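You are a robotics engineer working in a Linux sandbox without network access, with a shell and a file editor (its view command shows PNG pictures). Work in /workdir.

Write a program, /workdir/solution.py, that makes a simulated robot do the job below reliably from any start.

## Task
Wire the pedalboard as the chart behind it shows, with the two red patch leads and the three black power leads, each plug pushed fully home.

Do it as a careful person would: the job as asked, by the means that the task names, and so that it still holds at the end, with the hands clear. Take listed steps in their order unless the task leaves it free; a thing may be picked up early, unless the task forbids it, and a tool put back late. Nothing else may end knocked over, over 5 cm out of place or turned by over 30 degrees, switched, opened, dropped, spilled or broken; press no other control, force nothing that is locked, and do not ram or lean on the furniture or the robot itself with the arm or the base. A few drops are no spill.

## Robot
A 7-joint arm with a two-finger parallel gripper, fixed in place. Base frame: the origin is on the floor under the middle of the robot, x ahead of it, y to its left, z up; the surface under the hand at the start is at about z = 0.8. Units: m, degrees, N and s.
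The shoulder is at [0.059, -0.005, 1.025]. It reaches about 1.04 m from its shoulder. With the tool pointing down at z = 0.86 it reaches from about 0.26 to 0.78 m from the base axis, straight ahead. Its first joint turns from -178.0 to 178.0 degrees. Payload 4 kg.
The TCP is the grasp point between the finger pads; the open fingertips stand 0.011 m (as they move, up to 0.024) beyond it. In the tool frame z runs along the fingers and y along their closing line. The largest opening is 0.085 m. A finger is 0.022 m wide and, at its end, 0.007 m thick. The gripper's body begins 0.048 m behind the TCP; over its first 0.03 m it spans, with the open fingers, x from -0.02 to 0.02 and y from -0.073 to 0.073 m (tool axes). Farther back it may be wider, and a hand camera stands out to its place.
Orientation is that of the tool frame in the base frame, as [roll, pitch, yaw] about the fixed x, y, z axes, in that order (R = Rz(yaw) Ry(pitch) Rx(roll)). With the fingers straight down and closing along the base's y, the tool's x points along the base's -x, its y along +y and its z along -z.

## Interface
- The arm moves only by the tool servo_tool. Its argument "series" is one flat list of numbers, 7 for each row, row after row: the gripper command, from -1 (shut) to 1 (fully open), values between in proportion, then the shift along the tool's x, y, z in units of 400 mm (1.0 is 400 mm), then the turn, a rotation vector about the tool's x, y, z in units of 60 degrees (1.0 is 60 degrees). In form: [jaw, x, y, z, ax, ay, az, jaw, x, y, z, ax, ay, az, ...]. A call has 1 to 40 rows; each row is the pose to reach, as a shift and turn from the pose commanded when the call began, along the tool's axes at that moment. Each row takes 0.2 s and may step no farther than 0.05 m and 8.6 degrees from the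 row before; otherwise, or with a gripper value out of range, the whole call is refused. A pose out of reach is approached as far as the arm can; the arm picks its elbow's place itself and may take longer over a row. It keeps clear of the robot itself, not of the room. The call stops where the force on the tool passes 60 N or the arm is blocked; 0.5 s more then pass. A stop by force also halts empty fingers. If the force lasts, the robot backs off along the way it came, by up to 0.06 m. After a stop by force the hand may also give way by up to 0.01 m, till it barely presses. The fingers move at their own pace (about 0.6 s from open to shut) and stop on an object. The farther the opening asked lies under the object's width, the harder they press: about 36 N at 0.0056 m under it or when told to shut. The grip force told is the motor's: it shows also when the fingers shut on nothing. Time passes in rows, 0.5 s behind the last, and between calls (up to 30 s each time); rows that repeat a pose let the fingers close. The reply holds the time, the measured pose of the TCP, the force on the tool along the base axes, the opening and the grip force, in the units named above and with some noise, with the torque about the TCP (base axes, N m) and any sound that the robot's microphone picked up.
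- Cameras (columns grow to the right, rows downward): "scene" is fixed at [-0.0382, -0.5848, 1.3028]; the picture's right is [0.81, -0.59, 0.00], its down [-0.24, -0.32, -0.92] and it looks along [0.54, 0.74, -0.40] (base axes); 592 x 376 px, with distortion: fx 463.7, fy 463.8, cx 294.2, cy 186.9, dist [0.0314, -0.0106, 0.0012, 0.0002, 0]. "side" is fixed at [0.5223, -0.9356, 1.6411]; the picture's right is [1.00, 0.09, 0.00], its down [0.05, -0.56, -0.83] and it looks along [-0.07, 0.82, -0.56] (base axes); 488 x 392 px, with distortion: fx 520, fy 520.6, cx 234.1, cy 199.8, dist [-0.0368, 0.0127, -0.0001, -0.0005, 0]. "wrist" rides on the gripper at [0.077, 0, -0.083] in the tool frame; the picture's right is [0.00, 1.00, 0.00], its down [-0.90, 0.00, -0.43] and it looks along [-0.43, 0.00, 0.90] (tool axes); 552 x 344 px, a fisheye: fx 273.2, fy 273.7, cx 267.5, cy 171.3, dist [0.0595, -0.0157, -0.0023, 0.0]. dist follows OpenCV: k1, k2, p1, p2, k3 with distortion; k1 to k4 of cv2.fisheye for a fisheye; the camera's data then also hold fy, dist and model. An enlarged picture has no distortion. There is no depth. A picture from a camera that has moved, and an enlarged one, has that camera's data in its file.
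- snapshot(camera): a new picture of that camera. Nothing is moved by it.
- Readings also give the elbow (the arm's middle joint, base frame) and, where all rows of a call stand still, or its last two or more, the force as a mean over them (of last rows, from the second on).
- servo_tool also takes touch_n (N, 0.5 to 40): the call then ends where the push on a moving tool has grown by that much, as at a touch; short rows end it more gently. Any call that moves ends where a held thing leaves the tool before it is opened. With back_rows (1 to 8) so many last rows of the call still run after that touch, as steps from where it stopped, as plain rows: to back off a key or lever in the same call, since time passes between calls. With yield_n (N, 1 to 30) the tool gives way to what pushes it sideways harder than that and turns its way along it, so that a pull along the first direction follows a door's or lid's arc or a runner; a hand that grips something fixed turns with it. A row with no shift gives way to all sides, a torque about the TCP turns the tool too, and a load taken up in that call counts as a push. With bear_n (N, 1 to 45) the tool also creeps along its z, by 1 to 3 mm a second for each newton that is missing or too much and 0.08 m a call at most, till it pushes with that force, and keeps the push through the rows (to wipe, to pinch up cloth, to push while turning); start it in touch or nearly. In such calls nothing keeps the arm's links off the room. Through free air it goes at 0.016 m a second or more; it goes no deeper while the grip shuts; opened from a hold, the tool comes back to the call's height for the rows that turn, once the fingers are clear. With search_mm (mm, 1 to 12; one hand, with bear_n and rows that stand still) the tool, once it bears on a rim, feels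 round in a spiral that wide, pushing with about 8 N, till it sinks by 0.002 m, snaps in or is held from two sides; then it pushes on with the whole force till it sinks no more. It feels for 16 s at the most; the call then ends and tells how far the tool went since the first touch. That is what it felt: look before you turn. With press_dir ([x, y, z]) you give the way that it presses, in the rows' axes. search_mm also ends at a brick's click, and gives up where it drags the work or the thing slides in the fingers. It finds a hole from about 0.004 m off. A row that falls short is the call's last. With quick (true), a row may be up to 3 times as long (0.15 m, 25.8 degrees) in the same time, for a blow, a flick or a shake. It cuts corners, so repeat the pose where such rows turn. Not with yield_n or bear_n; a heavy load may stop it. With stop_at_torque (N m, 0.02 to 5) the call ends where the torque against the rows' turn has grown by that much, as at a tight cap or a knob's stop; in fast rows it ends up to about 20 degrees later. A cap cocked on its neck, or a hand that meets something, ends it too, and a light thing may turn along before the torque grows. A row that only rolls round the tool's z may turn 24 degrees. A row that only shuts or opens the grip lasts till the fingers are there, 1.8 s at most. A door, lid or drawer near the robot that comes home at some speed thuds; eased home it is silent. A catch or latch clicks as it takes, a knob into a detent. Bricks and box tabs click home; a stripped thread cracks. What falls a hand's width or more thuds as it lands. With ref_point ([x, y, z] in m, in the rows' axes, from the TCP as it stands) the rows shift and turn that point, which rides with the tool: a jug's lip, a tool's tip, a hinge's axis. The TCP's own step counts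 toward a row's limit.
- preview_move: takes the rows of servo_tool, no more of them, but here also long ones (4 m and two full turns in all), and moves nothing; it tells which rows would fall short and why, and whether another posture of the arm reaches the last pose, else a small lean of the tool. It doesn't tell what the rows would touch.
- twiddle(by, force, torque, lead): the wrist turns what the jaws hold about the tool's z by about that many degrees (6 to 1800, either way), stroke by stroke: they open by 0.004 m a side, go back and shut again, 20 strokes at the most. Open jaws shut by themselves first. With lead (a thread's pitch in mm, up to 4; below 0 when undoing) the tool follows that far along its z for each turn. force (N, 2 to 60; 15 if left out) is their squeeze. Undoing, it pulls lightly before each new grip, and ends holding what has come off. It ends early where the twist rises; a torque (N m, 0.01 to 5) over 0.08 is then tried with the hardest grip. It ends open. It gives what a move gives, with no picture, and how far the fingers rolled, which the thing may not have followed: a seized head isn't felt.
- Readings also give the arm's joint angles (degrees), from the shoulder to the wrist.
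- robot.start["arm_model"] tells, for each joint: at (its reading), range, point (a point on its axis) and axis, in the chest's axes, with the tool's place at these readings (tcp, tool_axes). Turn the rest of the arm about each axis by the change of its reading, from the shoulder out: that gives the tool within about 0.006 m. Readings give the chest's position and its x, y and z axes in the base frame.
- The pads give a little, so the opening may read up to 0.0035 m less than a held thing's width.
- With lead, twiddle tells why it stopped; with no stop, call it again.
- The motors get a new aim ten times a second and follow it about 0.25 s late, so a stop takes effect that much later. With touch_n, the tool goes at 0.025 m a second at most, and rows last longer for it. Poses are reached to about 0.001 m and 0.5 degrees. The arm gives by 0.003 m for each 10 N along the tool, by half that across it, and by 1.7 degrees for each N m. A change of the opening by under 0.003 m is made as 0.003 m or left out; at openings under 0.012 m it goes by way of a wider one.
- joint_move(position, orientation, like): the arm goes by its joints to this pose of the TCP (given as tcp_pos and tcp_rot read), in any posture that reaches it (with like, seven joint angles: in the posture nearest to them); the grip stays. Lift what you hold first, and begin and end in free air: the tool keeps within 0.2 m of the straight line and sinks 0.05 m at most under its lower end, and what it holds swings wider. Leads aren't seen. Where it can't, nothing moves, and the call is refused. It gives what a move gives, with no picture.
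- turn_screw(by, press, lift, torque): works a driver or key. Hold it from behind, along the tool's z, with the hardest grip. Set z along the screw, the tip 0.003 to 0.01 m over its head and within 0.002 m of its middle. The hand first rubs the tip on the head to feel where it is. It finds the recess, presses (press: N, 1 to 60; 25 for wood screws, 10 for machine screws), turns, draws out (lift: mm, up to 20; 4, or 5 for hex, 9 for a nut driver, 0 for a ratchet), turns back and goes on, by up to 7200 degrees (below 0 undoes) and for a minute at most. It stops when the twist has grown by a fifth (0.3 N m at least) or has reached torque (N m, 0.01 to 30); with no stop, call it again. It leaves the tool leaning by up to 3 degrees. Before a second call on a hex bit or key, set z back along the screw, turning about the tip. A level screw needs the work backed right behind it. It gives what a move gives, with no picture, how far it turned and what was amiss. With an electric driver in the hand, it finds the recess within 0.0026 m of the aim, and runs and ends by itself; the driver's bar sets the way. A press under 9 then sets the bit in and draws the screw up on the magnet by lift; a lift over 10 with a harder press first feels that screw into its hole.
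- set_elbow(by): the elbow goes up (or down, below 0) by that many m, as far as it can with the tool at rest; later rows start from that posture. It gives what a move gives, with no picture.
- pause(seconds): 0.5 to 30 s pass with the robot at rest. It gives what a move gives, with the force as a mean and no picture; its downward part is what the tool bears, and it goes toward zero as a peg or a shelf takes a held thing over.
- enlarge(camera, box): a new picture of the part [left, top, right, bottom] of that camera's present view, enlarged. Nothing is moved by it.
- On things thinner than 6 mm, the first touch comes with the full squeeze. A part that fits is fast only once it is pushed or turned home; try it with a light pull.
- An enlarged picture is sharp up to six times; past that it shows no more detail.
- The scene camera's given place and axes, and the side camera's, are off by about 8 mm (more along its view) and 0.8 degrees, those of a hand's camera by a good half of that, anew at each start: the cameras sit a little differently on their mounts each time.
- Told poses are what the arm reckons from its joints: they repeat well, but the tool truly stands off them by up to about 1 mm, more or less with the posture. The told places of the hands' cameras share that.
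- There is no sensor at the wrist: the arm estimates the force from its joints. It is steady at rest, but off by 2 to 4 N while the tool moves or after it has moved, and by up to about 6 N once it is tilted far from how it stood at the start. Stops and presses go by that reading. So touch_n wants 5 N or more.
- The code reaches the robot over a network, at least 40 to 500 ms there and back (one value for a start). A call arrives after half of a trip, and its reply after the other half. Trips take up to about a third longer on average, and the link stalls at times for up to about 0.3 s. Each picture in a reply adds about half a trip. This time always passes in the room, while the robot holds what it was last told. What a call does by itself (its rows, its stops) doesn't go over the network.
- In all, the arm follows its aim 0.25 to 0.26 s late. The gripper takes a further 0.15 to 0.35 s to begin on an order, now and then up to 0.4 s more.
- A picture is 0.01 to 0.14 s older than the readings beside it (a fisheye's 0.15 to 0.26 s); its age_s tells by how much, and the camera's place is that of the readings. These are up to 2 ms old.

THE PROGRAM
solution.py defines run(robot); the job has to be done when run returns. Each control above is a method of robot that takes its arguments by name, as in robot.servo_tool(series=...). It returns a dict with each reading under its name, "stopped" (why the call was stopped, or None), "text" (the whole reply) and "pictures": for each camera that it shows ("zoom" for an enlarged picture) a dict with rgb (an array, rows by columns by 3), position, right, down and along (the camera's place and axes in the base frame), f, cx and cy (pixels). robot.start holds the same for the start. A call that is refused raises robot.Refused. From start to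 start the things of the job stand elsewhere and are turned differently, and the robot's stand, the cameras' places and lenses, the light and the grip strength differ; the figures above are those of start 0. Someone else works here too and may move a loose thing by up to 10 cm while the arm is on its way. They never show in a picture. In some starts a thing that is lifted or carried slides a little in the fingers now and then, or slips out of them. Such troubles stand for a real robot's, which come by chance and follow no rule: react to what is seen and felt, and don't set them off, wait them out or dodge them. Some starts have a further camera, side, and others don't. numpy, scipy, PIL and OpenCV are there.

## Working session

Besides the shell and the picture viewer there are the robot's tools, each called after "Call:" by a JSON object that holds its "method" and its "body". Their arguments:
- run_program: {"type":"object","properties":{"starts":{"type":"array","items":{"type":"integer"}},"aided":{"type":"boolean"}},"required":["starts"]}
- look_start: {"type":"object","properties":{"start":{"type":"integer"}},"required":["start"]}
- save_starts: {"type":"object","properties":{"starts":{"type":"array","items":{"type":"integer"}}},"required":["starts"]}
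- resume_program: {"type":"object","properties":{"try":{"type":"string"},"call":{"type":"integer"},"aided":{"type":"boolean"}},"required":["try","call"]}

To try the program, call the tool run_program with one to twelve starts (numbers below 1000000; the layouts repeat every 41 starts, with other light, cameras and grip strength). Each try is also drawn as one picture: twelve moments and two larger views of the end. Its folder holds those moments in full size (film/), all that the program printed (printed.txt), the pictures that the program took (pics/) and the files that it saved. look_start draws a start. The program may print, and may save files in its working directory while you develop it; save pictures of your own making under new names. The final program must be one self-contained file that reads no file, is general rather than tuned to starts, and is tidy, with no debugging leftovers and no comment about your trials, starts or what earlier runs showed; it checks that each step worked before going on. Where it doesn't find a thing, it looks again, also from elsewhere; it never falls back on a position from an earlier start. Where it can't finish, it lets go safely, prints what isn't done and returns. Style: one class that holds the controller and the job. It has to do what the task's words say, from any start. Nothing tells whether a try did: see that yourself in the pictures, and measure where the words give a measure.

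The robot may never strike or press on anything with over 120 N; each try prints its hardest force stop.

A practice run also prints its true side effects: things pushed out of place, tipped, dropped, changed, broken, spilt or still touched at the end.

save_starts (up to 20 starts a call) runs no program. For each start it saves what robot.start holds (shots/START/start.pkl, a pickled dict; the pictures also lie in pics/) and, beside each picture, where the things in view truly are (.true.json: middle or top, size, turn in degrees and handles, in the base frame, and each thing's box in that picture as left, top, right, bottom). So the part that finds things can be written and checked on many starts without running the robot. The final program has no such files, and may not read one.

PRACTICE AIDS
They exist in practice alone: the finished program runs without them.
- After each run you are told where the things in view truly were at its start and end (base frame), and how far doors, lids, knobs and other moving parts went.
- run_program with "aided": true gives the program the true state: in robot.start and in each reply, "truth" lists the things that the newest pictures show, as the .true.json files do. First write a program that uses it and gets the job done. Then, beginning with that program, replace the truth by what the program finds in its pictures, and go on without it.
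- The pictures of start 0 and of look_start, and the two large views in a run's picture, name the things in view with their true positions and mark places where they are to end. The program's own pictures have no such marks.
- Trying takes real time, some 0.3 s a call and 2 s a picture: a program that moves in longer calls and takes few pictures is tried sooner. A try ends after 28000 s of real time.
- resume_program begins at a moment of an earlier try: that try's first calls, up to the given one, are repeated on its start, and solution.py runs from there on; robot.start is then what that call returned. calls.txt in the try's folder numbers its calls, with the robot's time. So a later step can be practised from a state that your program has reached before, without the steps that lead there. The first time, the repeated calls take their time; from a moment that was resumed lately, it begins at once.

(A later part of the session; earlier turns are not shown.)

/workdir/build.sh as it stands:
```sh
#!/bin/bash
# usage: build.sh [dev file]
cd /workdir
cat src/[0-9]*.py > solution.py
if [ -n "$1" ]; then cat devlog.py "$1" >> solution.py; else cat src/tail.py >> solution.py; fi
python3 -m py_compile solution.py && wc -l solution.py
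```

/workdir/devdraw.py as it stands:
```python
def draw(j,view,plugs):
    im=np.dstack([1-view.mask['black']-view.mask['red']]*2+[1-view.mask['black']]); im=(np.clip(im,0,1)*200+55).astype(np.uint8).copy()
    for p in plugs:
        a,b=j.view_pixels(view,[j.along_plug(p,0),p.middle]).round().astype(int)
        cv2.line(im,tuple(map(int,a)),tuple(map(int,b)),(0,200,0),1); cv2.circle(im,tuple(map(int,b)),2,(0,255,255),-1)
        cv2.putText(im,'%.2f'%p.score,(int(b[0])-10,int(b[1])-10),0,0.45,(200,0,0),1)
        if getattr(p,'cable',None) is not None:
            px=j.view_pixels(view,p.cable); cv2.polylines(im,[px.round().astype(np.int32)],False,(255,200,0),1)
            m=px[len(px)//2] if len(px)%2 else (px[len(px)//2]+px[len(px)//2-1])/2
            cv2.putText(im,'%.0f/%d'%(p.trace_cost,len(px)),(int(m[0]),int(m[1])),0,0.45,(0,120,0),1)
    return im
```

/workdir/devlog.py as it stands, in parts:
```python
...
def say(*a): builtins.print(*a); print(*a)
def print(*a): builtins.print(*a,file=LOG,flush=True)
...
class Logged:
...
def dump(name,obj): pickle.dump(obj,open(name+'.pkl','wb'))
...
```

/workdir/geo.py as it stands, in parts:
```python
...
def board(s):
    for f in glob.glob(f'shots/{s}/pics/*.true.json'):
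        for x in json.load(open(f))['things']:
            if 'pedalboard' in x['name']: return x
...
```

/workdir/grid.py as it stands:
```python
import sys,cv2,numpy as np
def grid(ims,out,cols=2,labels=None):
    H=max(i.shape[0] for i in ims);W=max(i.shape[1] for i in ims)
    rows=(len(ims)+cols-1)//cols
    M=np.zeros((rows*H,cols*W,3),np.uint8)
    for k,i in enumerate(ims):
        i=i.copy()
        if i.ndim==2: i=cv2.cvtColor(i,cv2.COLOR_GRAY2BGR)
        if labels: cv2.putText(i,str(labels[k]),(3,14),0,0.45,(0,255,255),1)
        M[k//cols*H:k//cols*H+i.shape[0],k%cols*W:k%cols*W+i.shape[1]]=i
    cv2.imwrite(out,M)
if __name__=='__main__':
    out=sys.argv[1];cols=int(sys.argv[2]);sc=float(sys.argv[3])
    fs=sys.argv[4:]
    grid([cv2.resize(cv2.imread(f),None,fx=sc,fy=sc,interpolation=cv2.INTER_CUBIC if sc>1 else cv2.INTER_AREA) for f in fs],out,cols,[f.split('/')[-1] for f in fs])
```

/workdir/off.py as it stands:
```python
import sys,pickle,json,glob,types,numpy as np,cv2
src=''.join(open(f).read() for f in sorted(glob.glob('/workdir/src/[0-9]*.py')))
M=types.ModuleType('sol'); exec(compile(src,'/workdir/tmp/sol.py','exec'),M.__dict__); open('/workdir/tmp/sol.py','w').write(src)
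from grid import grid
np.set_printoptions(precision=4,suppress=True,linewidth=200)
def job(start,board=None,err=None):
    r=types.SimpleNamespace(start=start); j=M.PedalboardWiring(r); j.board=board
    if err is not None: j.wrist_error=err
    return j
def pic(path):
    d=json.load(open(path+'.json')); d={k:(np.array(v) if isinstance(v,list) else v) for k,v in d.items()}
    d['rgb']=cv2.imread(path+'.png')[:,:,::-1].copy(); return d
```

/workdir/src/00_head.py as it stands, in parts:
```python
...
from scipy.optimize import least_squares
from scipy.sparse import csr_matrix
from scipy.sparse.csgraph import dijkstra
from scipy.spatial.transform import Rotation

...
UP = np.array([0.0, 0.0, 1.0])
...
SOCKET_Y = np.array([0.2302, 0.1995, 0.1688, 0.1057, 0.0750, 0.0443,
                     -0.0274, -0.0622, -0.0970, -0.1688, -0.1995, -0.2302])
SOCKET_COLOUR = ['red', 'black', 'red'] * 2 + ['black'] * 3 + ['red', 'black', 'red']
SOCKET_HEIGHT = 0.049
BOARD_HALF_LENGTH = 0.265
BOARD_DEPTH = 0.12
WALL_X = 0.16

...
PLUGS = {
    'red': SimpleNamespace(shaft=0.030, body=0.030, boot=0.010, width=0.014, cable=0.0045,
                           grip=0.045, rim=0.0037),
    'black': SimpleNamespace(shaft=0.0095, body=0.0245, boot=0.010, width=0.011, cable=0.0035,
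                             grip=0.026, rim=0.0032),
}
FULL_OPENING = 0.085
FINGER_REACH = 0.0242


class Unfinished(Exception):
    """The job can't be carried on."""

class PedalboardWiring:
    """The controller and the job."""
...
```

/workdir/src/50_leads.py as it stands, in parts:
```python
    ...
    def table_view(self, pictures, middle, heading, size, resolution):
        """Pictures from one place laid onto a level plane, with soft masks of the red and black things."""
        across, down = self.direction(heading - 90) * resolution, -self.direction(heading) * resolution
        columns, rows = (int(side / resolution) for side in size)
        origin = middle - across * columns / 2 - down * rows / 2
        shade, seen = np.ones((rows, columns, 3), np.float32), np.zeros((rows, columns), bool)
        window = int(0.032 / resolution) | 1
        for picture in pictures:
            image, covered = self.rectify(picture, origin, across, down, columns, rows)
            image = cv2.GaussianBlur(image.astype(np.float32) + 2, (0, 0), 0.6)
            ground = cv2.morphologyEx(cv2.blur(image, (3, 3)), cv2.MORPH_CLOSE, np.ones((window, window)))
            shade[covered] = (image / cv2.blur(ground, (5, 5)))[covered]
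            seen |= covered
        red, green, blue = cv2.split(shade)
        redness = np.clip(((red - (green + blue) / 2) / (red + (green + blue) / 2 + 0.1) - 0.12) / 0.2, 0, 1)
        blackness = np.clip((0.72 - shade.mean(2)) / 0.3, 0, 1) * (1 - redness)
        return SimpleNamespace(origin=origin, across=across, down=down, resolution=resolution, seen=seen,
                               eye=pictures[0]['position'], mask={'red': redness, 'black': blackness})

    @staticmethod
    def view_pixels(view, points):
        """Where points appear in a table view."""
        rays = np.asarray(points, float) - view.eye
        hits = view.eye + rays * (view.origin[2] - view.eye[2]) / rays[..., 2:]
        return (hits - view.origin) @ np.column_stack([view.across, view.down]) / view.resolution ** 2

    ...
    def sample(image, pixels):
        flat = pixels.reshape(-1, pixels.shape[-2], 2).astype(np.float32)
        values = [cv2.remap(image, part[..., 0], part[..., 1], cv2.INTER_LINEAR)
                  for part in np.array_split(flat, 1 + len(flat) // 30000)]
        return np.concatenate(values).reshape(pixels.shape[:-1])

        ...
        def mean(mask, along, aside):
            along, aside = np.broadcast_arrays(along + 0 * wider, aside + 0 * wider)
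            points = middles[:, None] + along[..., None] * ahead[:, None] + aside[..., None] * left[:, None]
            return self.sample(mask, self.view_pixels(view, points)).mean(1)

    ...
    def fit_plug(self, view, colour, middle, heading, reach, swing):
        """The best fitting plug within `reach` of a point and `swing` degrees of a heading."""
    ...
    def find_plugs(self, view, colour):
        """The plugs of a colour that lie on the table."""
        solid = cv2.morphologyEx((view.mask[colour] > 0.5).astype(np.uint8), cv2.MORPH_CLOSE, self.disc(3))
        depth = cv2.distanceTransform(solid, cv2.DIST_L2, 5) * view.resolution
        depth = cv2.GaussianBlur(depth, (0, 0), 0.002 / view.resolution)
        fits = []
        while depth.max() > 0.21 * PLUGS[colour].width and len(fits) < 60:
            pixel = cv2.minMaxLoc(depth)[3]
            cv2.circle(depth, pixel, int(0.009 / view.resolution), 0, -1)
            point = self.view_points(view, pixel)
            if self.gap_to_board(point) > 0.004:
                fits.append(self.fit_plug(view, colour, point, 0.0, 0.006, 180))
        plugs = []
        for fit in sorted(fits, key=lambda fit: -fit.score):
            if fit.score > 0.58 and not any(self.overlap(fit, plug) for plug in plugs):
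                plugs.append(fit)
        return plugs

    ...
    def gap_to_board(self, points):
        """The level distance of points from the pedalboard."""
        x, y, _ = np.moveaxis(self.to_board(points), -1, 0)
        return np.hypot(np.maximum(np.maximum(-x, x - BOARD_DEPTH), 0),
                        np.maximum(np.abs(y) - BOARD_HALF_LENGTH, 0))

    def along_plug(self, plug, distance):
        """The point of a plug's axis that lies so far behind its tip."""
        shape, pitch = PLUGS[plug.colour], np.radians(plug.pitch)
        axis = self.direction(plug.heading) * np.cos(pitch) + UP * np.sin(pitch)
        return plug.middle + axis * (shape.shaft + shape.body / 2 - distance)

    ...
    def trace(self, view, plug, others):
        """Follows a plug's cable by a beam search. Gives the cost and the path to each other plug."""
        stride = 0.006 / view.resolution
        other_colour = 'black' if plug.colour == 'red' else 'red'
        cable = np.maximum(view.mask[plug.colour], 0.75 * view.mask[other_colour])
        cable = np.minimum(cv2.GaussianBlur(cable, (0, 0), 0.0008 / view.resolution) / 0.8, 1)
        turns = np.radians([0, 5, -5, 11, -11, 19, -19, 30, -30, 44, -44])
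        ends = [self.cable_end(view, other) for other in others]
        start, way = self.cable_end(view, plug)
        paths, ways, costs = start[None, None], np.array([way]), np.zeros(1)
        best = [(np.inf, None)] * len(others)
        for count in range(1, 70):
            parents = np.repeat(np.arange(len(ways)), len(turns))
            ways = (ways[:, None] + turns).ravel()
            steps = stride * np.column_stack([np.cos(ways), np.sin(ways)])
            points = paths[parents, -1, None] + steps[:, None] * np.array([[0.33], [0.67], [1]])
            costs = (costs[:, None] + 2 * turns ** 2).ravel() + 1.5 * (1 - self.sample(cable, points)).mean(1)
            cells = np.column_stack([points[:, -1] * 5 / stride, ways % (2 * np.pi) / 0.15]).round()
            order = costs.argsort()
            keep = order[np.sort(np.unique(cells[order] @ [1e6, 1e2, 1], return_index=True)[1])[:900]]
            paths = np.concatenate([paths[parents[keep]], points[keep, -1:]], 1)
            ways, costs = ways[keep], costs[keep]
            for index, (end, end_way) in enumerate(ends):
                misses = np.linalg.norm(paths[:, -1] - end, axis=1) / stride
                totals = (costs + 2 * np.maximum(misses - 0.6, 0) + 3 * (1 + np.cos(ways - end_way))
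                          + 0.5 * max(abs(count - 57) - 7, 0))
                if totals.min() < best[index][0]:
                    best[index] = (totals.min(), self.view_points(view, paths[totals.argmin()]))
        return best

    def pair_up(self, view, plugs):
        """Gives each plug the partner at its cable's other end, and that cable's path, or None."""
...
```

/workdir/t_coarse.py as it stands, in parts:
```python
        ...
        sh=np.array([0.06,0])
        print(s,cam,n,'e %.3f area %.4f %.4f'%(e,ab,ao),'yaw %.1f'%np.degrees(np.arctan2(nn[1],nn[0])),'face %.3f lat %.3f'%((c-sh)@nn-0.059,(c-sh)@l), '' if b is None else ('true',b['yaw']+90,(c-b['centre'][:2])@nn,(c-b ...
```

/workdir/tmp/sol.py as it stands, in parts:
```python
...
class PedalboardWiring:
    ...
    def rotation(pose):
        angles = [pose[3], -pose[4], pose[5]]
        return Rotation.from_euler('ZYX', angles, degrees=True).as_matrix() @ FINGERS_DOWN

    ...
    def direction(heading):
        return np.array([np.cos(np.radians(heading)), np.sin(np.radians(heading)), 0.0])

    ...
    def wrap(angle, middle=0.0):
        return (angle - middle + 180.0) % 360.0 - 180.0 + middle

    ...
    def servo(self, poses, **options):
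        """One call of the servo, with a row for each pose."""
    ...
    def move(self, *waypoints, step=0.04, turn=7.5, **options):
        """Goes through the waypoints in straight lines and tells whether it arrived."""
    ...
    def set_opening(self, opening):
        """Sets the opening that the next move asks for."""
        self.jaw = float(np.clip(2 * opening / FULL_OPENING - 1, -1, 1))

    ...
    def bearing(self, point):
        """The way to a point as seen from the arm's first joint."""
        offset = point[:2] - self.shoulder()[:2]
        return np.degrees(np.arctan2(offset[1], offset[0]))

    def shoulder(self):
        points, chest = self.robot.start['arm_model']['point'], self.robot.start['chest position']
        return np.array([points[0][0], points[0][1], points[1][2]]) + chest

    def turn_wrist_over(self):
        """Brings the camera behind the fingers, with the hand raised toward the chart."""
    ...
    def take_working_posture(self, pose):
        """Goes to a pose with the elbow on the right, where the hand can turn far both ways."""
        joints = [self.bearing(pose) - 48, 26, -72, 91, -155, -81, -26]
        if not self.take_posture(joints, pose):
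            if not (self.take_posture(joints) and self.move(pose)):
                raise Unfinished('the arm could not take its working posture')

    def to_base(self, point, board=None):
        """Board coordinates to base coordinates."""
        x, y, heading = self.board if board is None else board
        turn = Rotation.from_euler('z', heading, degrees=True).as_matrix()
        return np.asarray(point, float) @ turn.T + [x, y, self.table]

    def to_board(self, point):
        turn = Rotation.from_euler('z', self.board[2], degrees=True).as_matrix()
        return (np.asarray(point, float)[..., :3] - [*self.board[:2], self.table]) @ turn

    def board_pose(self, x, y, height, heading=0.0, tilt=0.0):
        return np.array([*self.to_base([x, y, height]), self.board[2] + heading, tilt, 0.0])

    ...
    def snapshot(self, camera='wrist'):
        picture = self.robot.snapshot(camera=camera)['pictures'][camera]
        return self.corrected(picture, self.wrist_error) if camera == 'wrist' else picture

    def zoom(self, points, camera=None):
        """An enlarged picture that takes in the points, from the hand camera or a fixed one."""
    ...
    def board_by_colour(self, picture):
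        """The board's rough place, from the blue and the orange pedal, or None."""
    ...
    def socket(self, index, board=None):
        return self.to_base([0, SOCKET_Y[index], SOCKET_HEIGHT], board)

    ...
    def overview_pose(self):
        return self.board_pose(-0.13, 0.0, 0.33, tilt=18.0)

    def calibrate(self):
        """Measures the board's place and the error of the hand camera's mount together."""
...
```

View /workdir/tmp/a.png

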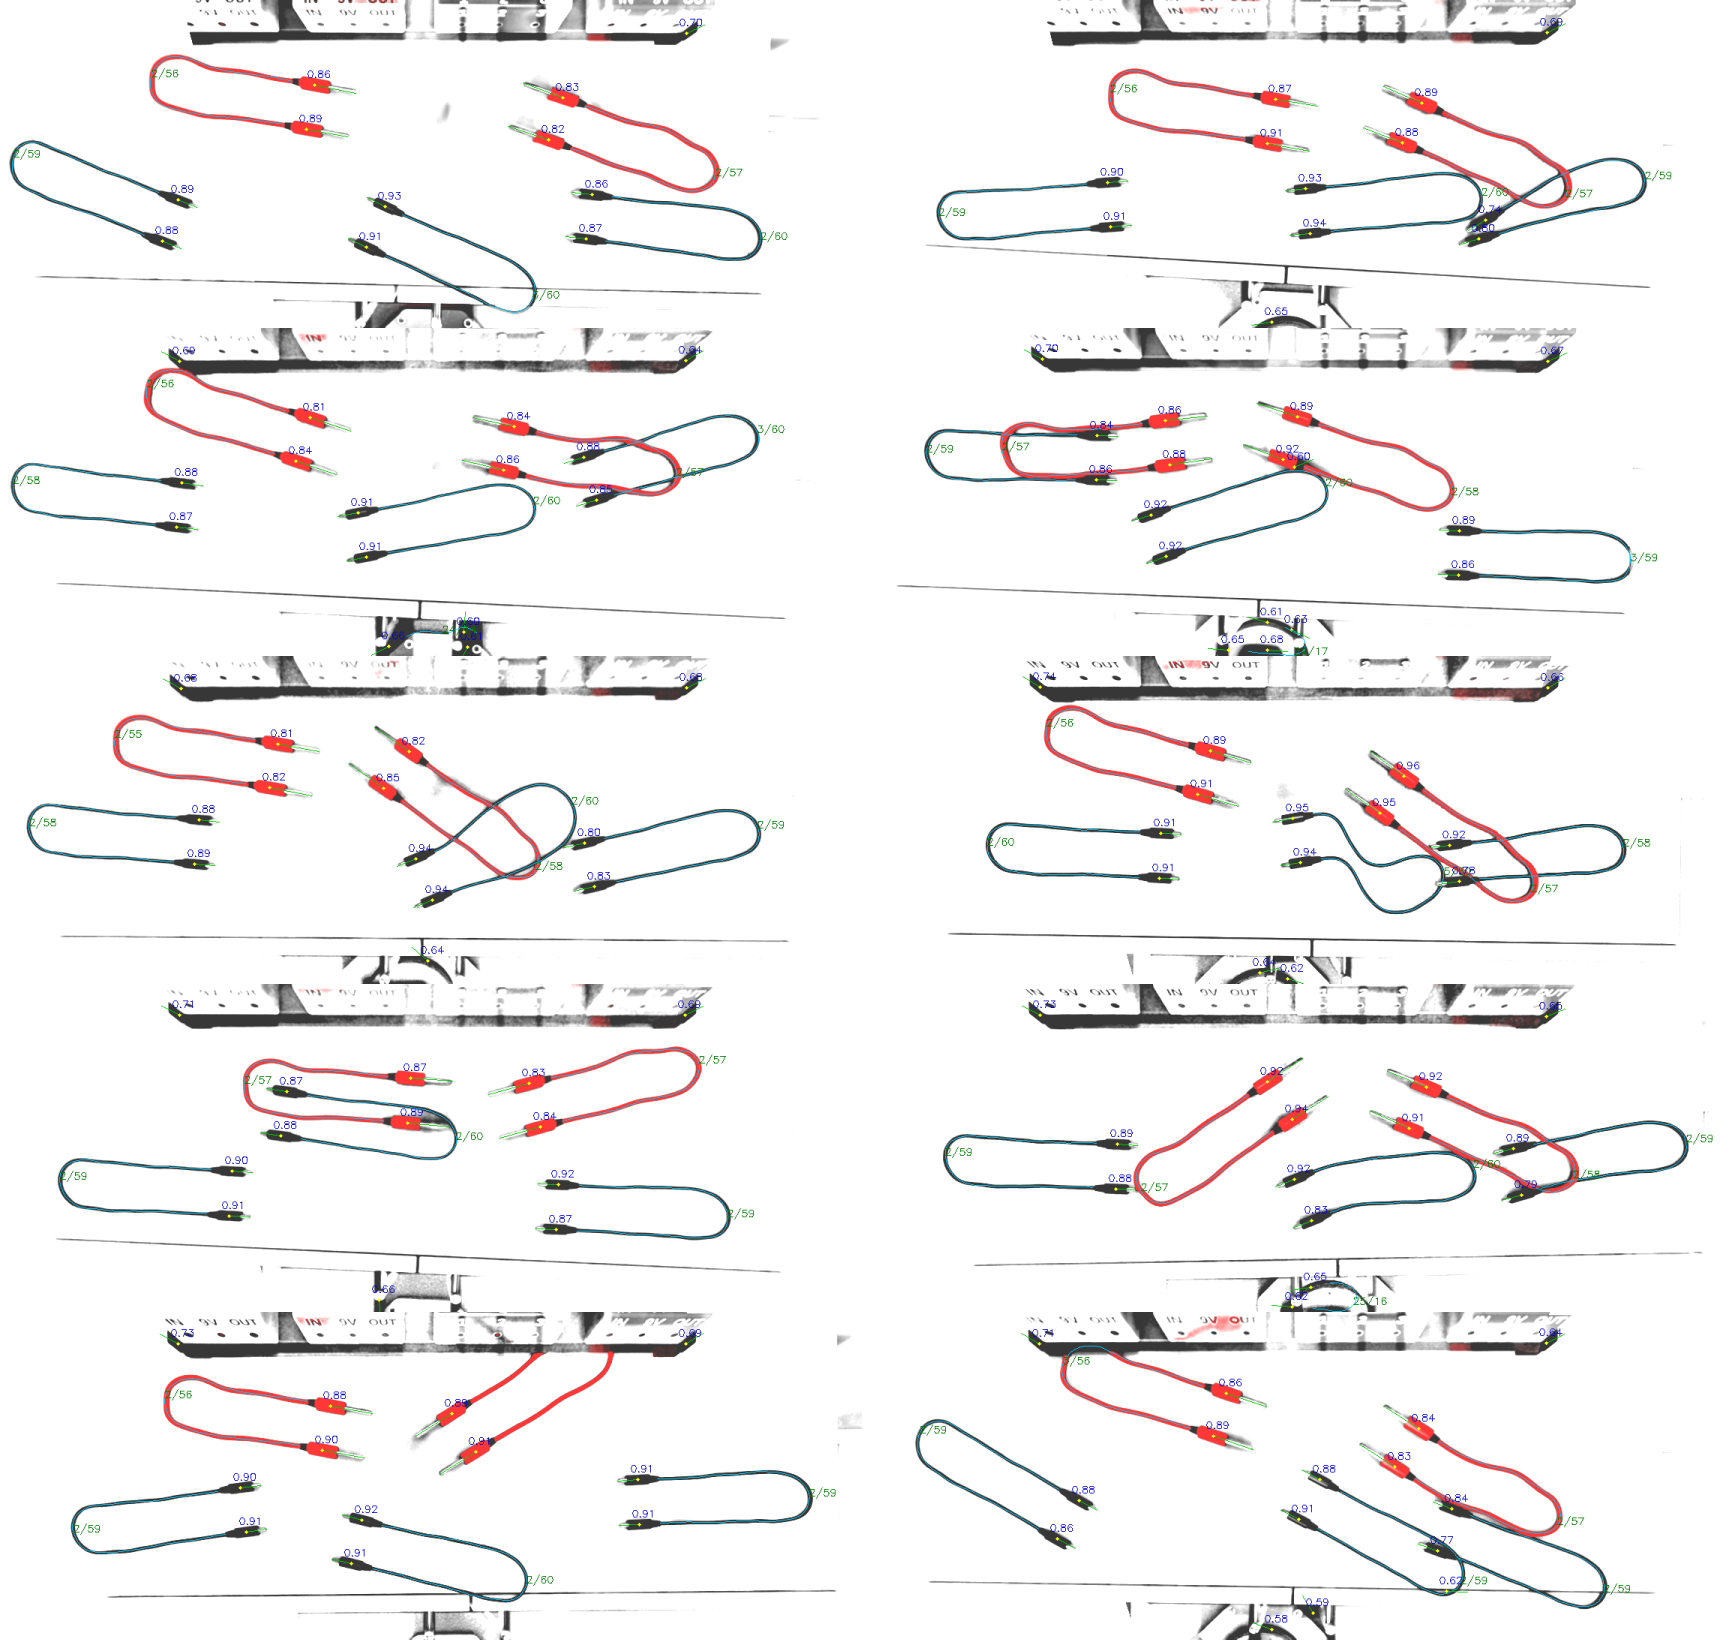

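```bash
cd /workdir; cat > ed.py <<'E'
def sub(f,a,b,n=1):
    f='/workdir/'+f; s=open(f).read(); assert a in s,('missing',a); assert n==0 or s.count(a)==n,(s.count(a),a); open(f,'w').write(s.replace(a,b))
def method(f,name,new):
    """replace the method `name` (with decorators) by new text"""
    import re
    f='/workdir/'+f; s=open(f).read()
    m=re.search(r'(    @staticmethod\n)?    def '+name+r'\(.*?(?=\n    (def |@|# ---)|\Z)',s,re.S); assert m,name
    new=new.strip('\n')+'\n' if new.strip() else ''
    rest=s[m.end():]
    if not rest: rest='\n'
    if not new: rest=rest[1:]
    open(f,'w').write(s[:m.start()]+new+rest)
E
python3 - <<'E'
from ed import *
f='src/50_leads.py'
sub(f,'''        return SimpleNamespace(origin=origin, across=across, down=down, resolution=resolution, seen=seen,
                               eye=pictures[0]['position'], mask={'red': redness, 'black': blackness})
''','''        view = SimpleNamespace(origin=origin, across=across, down=down, resolution=resolution,
                               eye=pictures[0]['position'])
        outline = self.view_pixels(view, self.to_base(
            [[x, side * (half + 0.004), z] for x in (-0.003, BOARD_DEPTH) for side in (-1, 1)
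             for half, z in ((BOARD_HALF_LENGTH, 0.0), (BOARD_HALF_LENGTH, 0.033), (PEDALS_HALF_LENGTH, 0.08))]))
        view.hidden = (~seen).astype(np.float32)
        cv2.fillConvexPoly(view.hidden, cv2.convexHull(outline.round().astype(np.int32)), 1.0)
        view.mask = {'red': redness * (1 - view.hidden), 'black': blackness * (1 - view.hidden)}
        return view
''')
sub(f,"if self.gap_to_board(point) > 0.004:","if self.to_board(point)[0] > -TABLE_DEPTH - 0.04:")
sub(f,"cable = np.maximum(view.mask[plug.colour], 0.75 * view.mask[other_colour])","cable = np.max([view.mask[plug.colour], 0.7 * view.mask[other_colour], 0.5 * view.hidden], 0)")
sub(f,"0.5 * max(abs(count - 57) - 7, 0))","0.5 * max(abs(count - 59) - 6, 0))")
sub(f,"range(1, 70)","range(1, 72)")
sub('src/00_head.py',"BOARD_DEPTH = 0.12\n","PEDALS_HALF_LENGTH = 0.252\nBOARD_DEPTH = 0.12\nTABLE_DEPTH = 0.235\nTABLE_HALF_LENGTH = 0.375\n")
sub('src/00_head.py',"grip=0.026","grip=0.028")
sub('src/00_head.py',"from scipy.sparse import csr_matrix\nfrom scipy.sparse.csgraph import dijkstra\n","")
sub('src/00_head.py',"FINGER_REACH = 0.0242\n","FINGER_REACH = 0.0242\nARM_REACH = 0.728\nWRIST_TO_TCP = 0.3095\nTRAVEL_HEIGHT = 0.13\n")
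E
cat > src/60_grasp.py <<'E'
    # ------------------------------------------------------------------ picking a plug up

    def plugged(self, index):
        """A plug as it sits in a socket."""
        colour = SOCKET_COLOUR[index]
        middle = self.socket(index) - self.direction(self.board[2]) * PLUGS[colour].body / 2
        return SimpleNamespace(colour=colour, middle=middle, heading=self.board[2], pitch=0.0, socket=index)

    def survey(self):
        """Looks at the whole table from above and gives the view."""
        self.set_opening(FULL_OPENING)
        self.take_working_posture(self.board_pose(-0.12, 0.0, 0.31, tilt=4.0))
        pictures = [self.zoom(self.to_base([[x, y + side * 0.15, 0] for x in (0.0, -0.3) for side in (-1, 1)]))
                    for y in (-0.3, 0.3, 0.0)]
        return self.table_view(pictures, self.to_base([-0.11, 0, 0.006]), self.board[2], (0.92, 0.42), 0.0008)

    def hand_heading(self, heading):
        """The same heading, counted the way round that the wrist can turn."""
        return self.wrap(heading, self.board[2] + 40)

    def measure_plug(self, plug):
        """Looks at a plug closely from two sides. Gives the plug and one of the views, or None."""
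        shape, heading = PLUGS[plug.colour], self.hand_heading(plug.heading)
        ahead, left = self.direction(heading), self.direction(heading + 90)
        spot = np.array([*plug.middle[:2], self.table + shape.width / 2])
        fits, views = [], []
        for side in (-1, 1):
            place = spot + 0.035 * ahead + 0.035 * side * left + (TRAVEL_HEIGHT - shape.width / 2) * UP
            self.move(self.within_reach([*place, heading, 0, 0]))
            picture = self.zoom([spot + 0.055 * (a * ahead + b * left) for a in (-1, 1) for b in (-1, 1)])
            views.append(self.table_view([picture], spot, heading, (0.14, 0.14), 0.0004))
            fits.append(self.fit_plug(views[-1], plug.colour, spot, heading, 0.018, 22.5))
            if fits[-1].score < 0.58:
                return None
        rays = [fit.middle - view.eye for fit, view in zip(fits, views)]
        shares = np.linalg.lstsq(np.column_stack([rays[0], -rays[1]]), views[1].eye - views[0].eye, rcond=None)[0]
        middles = [view.eye + share * ray for view, share, ray in zip(views, shares, rays)]
        axis = np.cross(*[np.cross(ray, self.direction(fit.heading)) for ray, fit in zip(rays, fits)])
        axis *= np.sign(axis @ ahead) / np.linalg.norm(axis)
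        if np.linalg.norm(middles[0] - middles[1]) > 0.004:
            return None
        found = SimpleNamespace(colour=plug.colour, middle=np.mean(middles, 0), pitch=np.degrees(np.arcsin(axis[2])),
                                heading=np.degrees(np.arctan2(axis[1], axis[0])), score=min(f.score for f in fits))
        return found, views

    def reach_left(self, pose):
        """How much farther from the shoulder the wrist could go."""
        wrist = pose[:3] - WRIST_TO_TCP * self.rotation(pose)[:, 2]
        return ARM_REACH - np.linalg.norm(wrist - self.shoulder())

    def within_reach(self, pose):
        """The pose, drawn toward the shoulder if the arm is too short for it."""
        pose = np.array(pose, float)
        while self.reach_left(pose) < 0.015:
            pose[:3] -= 0.005 * self.direction(self.bearing(pose))
        return pose

    def hand_clearance(self, pose, opening):
        """The least distance of the hand from the board and from the plugs that sit in it."""
        heights = np.array([0, 0.015, 0.03, 0.04, 0.051, 0.064, 0.078, 0.095])
        half_widths = np.array([0.007, 0.010, 0.016, 0.021, 0.031, 0.038, 0.044, 0.051]) + opening / 2
        half_depths = np.array([0.011, 0.011, 0.014, 0.02, 0.02, 0.02, 0.02, 0.02])
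        local = [[a * depth, b * width, FINGER_REACH - height]
                 for height, width, depth in zip(heights, half_widths, half_depths)
                 for a in (-1, 0, 1) for b in np.linspace(-1, 1, 9)]
        local += [[x, y, FINGER_REACH - 0.09] for x in (-0.058, 0.095) for y in (-0.03, 0, 0.03)]
        points = self.to_board(pose[:3] + np.array(local) @ self.rotation(pose).T)
        boxes = [([0, -BOARD_HALF_LENGTH, -1], [BOARD_DEPTH, BOARD_HALF_LENGTH, 0.031]),
                 ([0, -PEDALS_HALF_LENGTH, -1], [BOARD_DEPTH, PEDALS_HALF_LENGTH, 0.079]),
                 ([0.015, -PEDALS_HALF_LENGTH, -1], [BOARD_DEPTH, PEDALS_HALF_LENGTH, 0.093])]
        boxes += [([-0.04, SOCKET_Y[index] - 0.007, -1], [0, SOCKET_Y[index] + 0.007, SOCKET_HEIGHT + 0.007])
                  for index in self.filled]
        return min(np.linalg.norm(np.maximum(np.maximum(low - points, points - high), 0), axis=1).min()
                   for low, high in boxes)

    def plan_grasp(self, plug, views):
        """The best way to take a plug: pose, opening, grip point and a cost, which is 0 if all is clear."""
        shape = PLUGS[plug.colour]
        ahead, left = self.direction(plug.heading), self.direction(plug.heading + 90)
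        things = [np.maximum(*view.mask.values()) for view in views]
        plans = []
        for shift in (0.0, -0.003, 0.003, -0.006, 0.006):
            point = self.along_plug(plug, shape.grip + shift)
            if shape.grip + shift - 0.011 < shape.shaft + 0.0005 + 0.004 * (plug.colour == 'black'):
                continue
            for gap in (0.005, 0.003):
                along, aside = np.meshgrid(np.linspace(-0.012, 0.012, 13),
                                           shape.width / 2 + np.linspace(0.0025, gap + 0.008, 7))
                clutter = 0.0
                for side in (-1, 1):
                    points = point + along.reshape(-1, 1) * ahead + side * aside.reshape(-1, 1) * left
                    clutter += np.mean([self.sample(thing, self.view_pixels(view, points)).mean()
                                        for thing, view in zip(things, views)])
                opening = shape.width + 2 * gap
                for roll in (0, 6, -6, 12, -12):
                    pose = np.array([*point, self.hand_heading(plug.heading), plug.pitch, roll])
                    lowest = 0.0014 + (opening / 2 + 0.007) * np.sin(np.radians(abs(roll))) \
                        + 0.011 * np.sin(np.radians(abs(plug.pitch)))
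                    depth = min(point[2] - self.table - lowest, shape.width / 2 - 0.0014)
                    pose[:3] -= (FINGER_REACH - depth) * self.rotation(pose)[:, 2]
                    room = min(self.hand_clearance(pose, opening) - 0.004, self.reach_left(pose))
                    cost = (6 * clutter + 20 * abs(shift) + 60 * (0.005 - gap) + 0.03 * abs(roll)
                            + 40 * max(0.004 - room, 0) + 10 * (room < 0))
                    plans.append(SimpleNamespace(pose=pose, opening=opening, grip=shape.grip + shift,
                                                 depth=depth, cost=cost, clutter=clutter, room=room))
        return min(plans, key=lambda plan: plan.cost)

    def work_fingers(self, opening):
        self.set_opening(opening)
        return self.servo([self.pose] * 2)['opening']

    def grasp(self, plug, plan):
        """Takes a plug as planned. Gives where its tip is in the tool frame, or None."""
        self.set_opening(plan.opening)
        self.move(np.r_[plan.pose[:2], self.table + TRAVEL_HEIGHT, plan.pose[3:]])
        self.move(plan.pose + [0, 0, 0.008, 0, 0, 0], step=0.005, touch_n=10)
        if self.pose[2] < plan.pose[2] + 0.011:
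            self.move(plan.pose, step=0.001, touch_n=6)
        if self.reading['stopped']:
            self.move(self.pose + [0, 0, 0.001, 0, 0, 0])
        if self.pose[2] - plan.pose[2] < plan.depth - 0.001:
            opening, width = self.work_fingers(0.0), PLUGS[plug.colour].width
            if width - 0.0025 < opening < width + 0.0015:
                tip = self.axes.T @ (self.along_plug(plug, 0) - self.pose[:3])
                return tip * [1, 0, 1]
            self.work_fingers(plan.opening)
        self.rise()
        return None

    def rise(self):
        """Goes straight up to where the hand is free to travel."""
        if self.pose[2] < self.table + TRAVEL_HEIGHT - 0.005:
            self.move(np.r_[self.pose[:2], self.table + TRAVEL_HEIGHT, self.pose[3:]], step=0.02)

E
cat >> devlog.py <<'E'
def truth_plugs(log,j):
    t=log.truth; t=t['things'] if isinstance(t,dict) else t
    return [(x['name'][:5],np.array(x['centre']),x['tilt']) for x in t if 'plug' in x['name']]
def nearest_truth(log,j,c):
    T=truth_plugs(log,j)
    return min(T,key=lambda t:np.linalg.norm(t[1]-c)) if T else ('none',np.zeros(3),0)
def plug_err(log,j,p):
    c=j.along_plug(p,0.035 if p.colour=='red' else 0.022); t=nearest_truth(log,j,c); e=c-t[1]
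    return (np.array([e@j.direction(p.heading),e@j.direction(p.heading+90),e[2]])*1000).round(1),t[2]
def setup(robot):
    log=Logged(robot); j=PedalboardWiring(log); log.job=j
    j.board=j.board_by_colour(robot.start['pictures']['scene'])
    j.turn_wrist_over()
    j.take_working_posture(j.overview_pose())
    j.board=j.board_by_colour(j.snapshot())
    ok=j.calibrate(); print('CAL',ok,list(j.board),list(j.wrist_error))
    return log,j
E
cat devdraw.py >> devlog.py
cat > d2.py <<'E'
def run(robot):
    log,j=setup(robot)
    v=j.survey(); P=[]
    for c in('red','black'):
        p=j.find_plugs(v,c); j.pair_up(v,p); P+=p
    cv2.imwrite('survey.png',draw(j,v,P))
    D=[]
    for i,p in enumerate(P):
        pl=j.plan_grasp(p,[v]); j.set_opening(pl.opening)
        if i==0: j.move(j.within_reach([*p.middle[:2],1.0,j.hand_heading(p.heading),0,0]))
        r=j.measure_plug(p)
        if r is None: say(i,p.colour,'not found'); continue
        q,views=r; pl2=j.plan_grasp(q,views); D.append((q,views))
        print('RES',i,p.colour,j.to_board(q.middle).round(3),'h %.0f pitch %.1f sc %.2f'%(j.wrap(q.heading-j.board[2]),q.pitch,q.score),plug_err(log,j,p)[0],plug_err(log,j,q),'cost %.2f %.2f room %.3f'%(pl.cost,pl2.cost,pl2.room))
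    dump('close',D)
E
./build.sh d2.py
```

```text
852 solution.py
```

Call:
{"method": "run_program", "body": {"starts": [7,26], "aided": true}}

```text
start 7: the program ran to its end; ended at 111 s after 79 calls; force stops 0; side effects: none; picture: runs/014_start7/film.png
truly, at the start (base frame, m): red patch lead middle [0.341, 0.458, 0.803]; patch plug middle [0.374, 0.343, 0.807], turned 30.0 degrees; patch plug middle [0.416, 0.365, 0.807], turned -161.0 degrees; red patch lead middle [0.544, 0.098, 0.803]; patch plug middle [0.484, 0.203, 0.807], turned 176.0 degrees; patch plug middle [0.53, 0.215, 0.807], turned 48.0 degrees; black power lead middle [0.165, 0.5, 0.802]; power plug middle [0.172, 0.389, 0.805], turned -176.0 degrees; power plug middle [0.218, 0.402, 0.805], turned 141.0 degrees; black power lead middle [0.429, 0.128, 0.802]; power plug middle [0.373, 0.224, 0.805], turned -173.0 degrees; power plug middle [0.419, 0.239, 0.805], turned 31.0 degrees; black power lead middle [0.524, 0.008, 0.802]; power plug middle [0.456, 0.097, 0.806], turned -16.0 degrees; power plug middle [0.499, 0.118, 0.805], turned 30.0 degrees; pedalboard middle [0.532, 0.396, 0.845], turned -44.0 degrees
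truly, at the end (base frame, m): red patch lead middle [0.341, 0.458, 0.803]; patch plug middle [0.374, 0.343, 0.807], turned 30.0 degrees; patch plug middle [0.416, 0.365, 0.807], turned -161.0 degrees; red patch lead middle [0.544, 0.098, 0.803]; patch plug middle [0.484, 0.203, 0.807], turned 176.0 degrees; patch plug middle [0.53, 0.215, 0.807], turned 48.0 degrees; black power lead middle [0.165, 0.5, 0.802]; power plug middle [0.172, 0.389, 0.805], turned -176.0 degrees; black power lead middle [0.429, 0.128, 0.802]; power plug middle [0.373, 0.224, 0.805], turned -173.0 degrees; power plug middle [0.419, 0.239, 0.805], turned 31.0 degrees; black power lead middle [0.524, 0.008, 0.802]; power plug middle [0.456, 0.097, 0.806], turned -16.0 degrees; power plug middle [0.499, 0.118, 0.805], turned 30.0 degrees; pedalboard middle [0.532, 0.396, 0.845], turned -44.0 degrees
11 black not found

start 26: the program ran to its end; ended at 111 s after 73 calls; force stops 0; side effects: none; picture: runs/014_start26/film.png
truly, at the start (base frame, m): red patch lead middle [0.307, 0.477, 0.803]; patch plug middle [0.344, 0.364, 0.807], turned 129.0 degrees; patch plug middle [0.385, 0.387, 0.807], turned -161.0 degrees; red patch lead middle [0.508, 0.124, 0.804]; patch plug middle [0.461, 0.234, 0.807], turned 11.0 degrees; patch plug middle [0.508, 0.244, 0.807], turned 11.0 degrees; black power lead middle [0.189, 0.434, 0.802]; power plug middle [0.246, 0.338, 0.805], turned -148.0 degrees; power plug middle [0.281, 0.371, 0.805], turned 138.0 degrees; black power lead middle [0.424, 0.18, 0.802]; power plug middle [0.366, 0.245, 0.805], turned -134.0 degrees; power plug middle [0.394, 0.284, 0.805], turned 85.0 degrees; black power lead middle [0.569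, 0.063, 0.803]; power plug middle [0.471, 0.114, 0.808], turned 54.0 degrees; power plug middle [0.494, 0.146, 0.806], turned -131.0 degrees; pedalboard middle [0.522, 0.415, 0.845], turned -44.0 degrees
truly, at the end (base frame, m): red patch lead middle [0.307, 0.477, 0.803]; patch plug middle [0.344, 0.364, 0.807], turned 129.0 degrees; patch plug middle [0.385, 0.387, 0.807], turned -161.0 degrees; red patch lead middle [0.508, 0.124, 0.804]; patch plug middle [0.461, 0.234, 0.807], turned 11.0 degrees; patch plug middle [0.508, 0.244, 0.807], turned 11.0 degrees; black power lead middle [0.189, 0.434, 0.802]; power plug middle [0.246, 0.338, 0.805], turned -148.0 degrees; power plug middle [0.281, 0.371, 0.805], turned 138.0 degrees; black power lead middle [0.424, 0.18, 0.802]; power plug middle [0.366, 0.245, 0.805], turned -134.0 degrees; power plug middle [0.394, 0.284, 0.805], turned 85.0 degrees; black power lead middle [0.569, 0.063, 0.803]; power plug middle [0.471, 0.114, 0.808], turned 54.0 degrees; power plug middle [0.494, 0.146, 0.806], turned -131.0 degrees; pedalboard middle [0.522, 0.415, 0.845], turned -44.0 degrees
```

```bash
cd /workdir; grep -h "RES\|CAL\|REFUSED\|reach" runs/014*/log.txt | cut -c1-260 | sed 's/np.float64//g'
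```

```text
CAL True [(0.48011666740030473), (0.3717297080497852), (45.54213106217317)] [(0.004831901643021563), (-0.002031899228640857), (0.008994963156979664), (0.0018164291299967528), (-0.0
RES 0 red [-0.118 -0.09   0.005] h 55 pitch 2.3 sc 0.95 [-0.4 -0.5 -1. ] (array([ 0.7,  1.3, -1.5]), 90) cost 0.12 0.00 room 0.056
RES 1 red [-0.079 -0.116  0.009] h 54 pitch -2.3 sc 0.95 [-0.5  0.3 -1. ] (array([-0.1,  1.8,  1.4]), 90) cost 0.31 0.00 room 0.016
RES 2 red [-0.099  0.1    0.006] h -106 pitch -0.0 sc 0.95 [-1.4  1.1 -1. ] (array([ 1.4, -0.1, -0.7]), 90) cost 0.00 0.07 room 0.033
RES 3 red [-0.052  0.087  0.006] h -107 pitch -0.0 sc 0.95 [-1.6  1.8 -1. ] (array([ 1.2,  0.7, -0.8]), 90) cost 0.36 0.44 room 0.002
RES 4 black [-0.125  0.002  0.002] h 98 pitch -2.4 sc 0.87 [ 0.4 -0.5  1. ] (array([ 2. ,  1.4, -3.4]), 90) cost 0.00 0.01 room 0.059
RES 5 black [-0.172 -0.006  0.002] h 100 pitch 4.9 sc 0.93 [-0.3 -0.8  1. ] (array([ 1.3,  1.8, -3. ]), 90) cost 0.00 0.00 room 0.103
RES 6 black [-0.14   0.14   0.001] h -93 pitch 2.5 sc 0.92 [-0.1  1.9  1. ] (array([ 1.8,  0.5, -4.2]), 90) cost 0.00 0.03 room 0.074
RES 7 black [-0.153 -0.167  0.004] h 97 pitch 2.4 sc 0.93 [ 1.7 -0.1  0. ] (array([ 0.8,  1.3, -2.2]), 90) cost 0.16 0.20 room 0.085
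RES 8 black [-0.187  0.142  0.003] h -93 pitch 4.8 sc 0.90 [-0.4  2.3  1. ] (array([ 1.1,  0.7, -2.1]), 90) cost 0.00 0.03 room 0.121
RES 9 black [-0.192 -0.173  0.007] h 96 pitch 7.3 sc 0.80 [-1.9  0.2 -2. ] (array([ 0.9,  1.9, -1.2]), 90) cost 1.75 1.76 room 0.124
CAL True [(0.49020904325326103), (0.35377696132973685), (45.89953411432413)] [(-0.0023790085700360927), (-0.0020496683730345717), (0.0004723889834685979), (-0.009490179579228375), 
RES 0 red [-0.085  0.085  0.003] h -109 pitch -0.0 sc 0.89 [ 0.1  2.8 -1. ] (array([ 0.6,  0.2, -3.9]), 90) cost 0.00 0.30 room 0.023
RES 1 red [-0.039  0.07   0.01 ] h -110 pitch -6.9 sc 0.92 [-0.6  3.2 -1. ] (array([-0.5,  1.6,  2. ]), 90) cost 10.32 10.99 room -0.004
RES 2 red [-0.076 -0.133  0.006] h 58 pitch -0.0 sc 0.85 [-0.2 -2.3 -1. ] (array([ 1.4, -0.5, -1.2]), 90) cost 0.04 0.63 room 0.017
RES 3 red [-0.117 -0.107  0.006] h 58 pitch -4.8 sc 0.88 [ 1.  -2.1 -1. ] (array([ 2.5,  0. , -2.2]), 90) cost 0.03 0.43 room 0.050
RES 4 black [-0.173 -0.004  0.004] h 62 pitch 2.5 sc 0.83 [ 0.9 -2.9  1. ] (array([ 2.5, -0.9, -1.1]), 90) cost 0.00 0.00 room 0.111
RES 5 black [-0.154  0.228  0.002] h -120 pitch 7.5 sc 0.89 [-0.7  4.3  1. ] (array([ 0.2,  1. , -2.8]), 90) cost 0.00 0.01 room 0.079
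RES 6 black [-0.13  -0.027  0.005] h 62 pitch 10.2 sc 0.84 [ 0.5 -2.3  1. ] (array([ 2.1, -0.7,  0.1]), 90) cost 0.00 0.01 room 0.076
RES 7 black [-0.196  0.252  0.002] h -120 pitch 7.6 sc 0.79 [-0.8  4.6  1. ] (array([ 0.7,  1. , -2.7]), 90) cost 0.00 0.13 room 0.120
RES 8 black [-0.162 -0.169  0.004] h 71 pitch -4.9 sc 0.80 [-0. -2.  1.] (array([ 1. , -0.6, -1.3]), 90) cost 1.16 1.67 room 0.094
RES 9 black [-0.207 -0.153  0.004] h 71 pitch -2.4 sc 0.77 [ 0.6 -2.5  0. ] (array([ 1.5, -0.8, -1.8]), 89) cost 0.92 1.21 room 0.142
RES 10 black [-0.252 -0.167  0.003] h -98 pitch 25.2 sc 0.62 [ 13.  -39.9   0. ] (array([ 18.1, -41.5,  -3.6]), 89) cost 0.00 0.00 room 0.178
```

```bash
cd /workdir; python3 - <<'E'
from off import *
fs=sorted(glob.glob('runs/014_start7/pics/*zoom.png'))[12:]
ims=[]
for i in (0,1,2,3,10,11,12,13,14,15,16,17):
    p=pic(fs[i][:-4]); ims.append(cv2.resize(p['rgb'][130:430,176:376,::-1],None,fx=1.4,fy=1.4,interpolation=cv2.INTER_CUBIC))
print(p['f'])
grid(ims,'tmp/a.png',6)
E
```

```text
903.7
```

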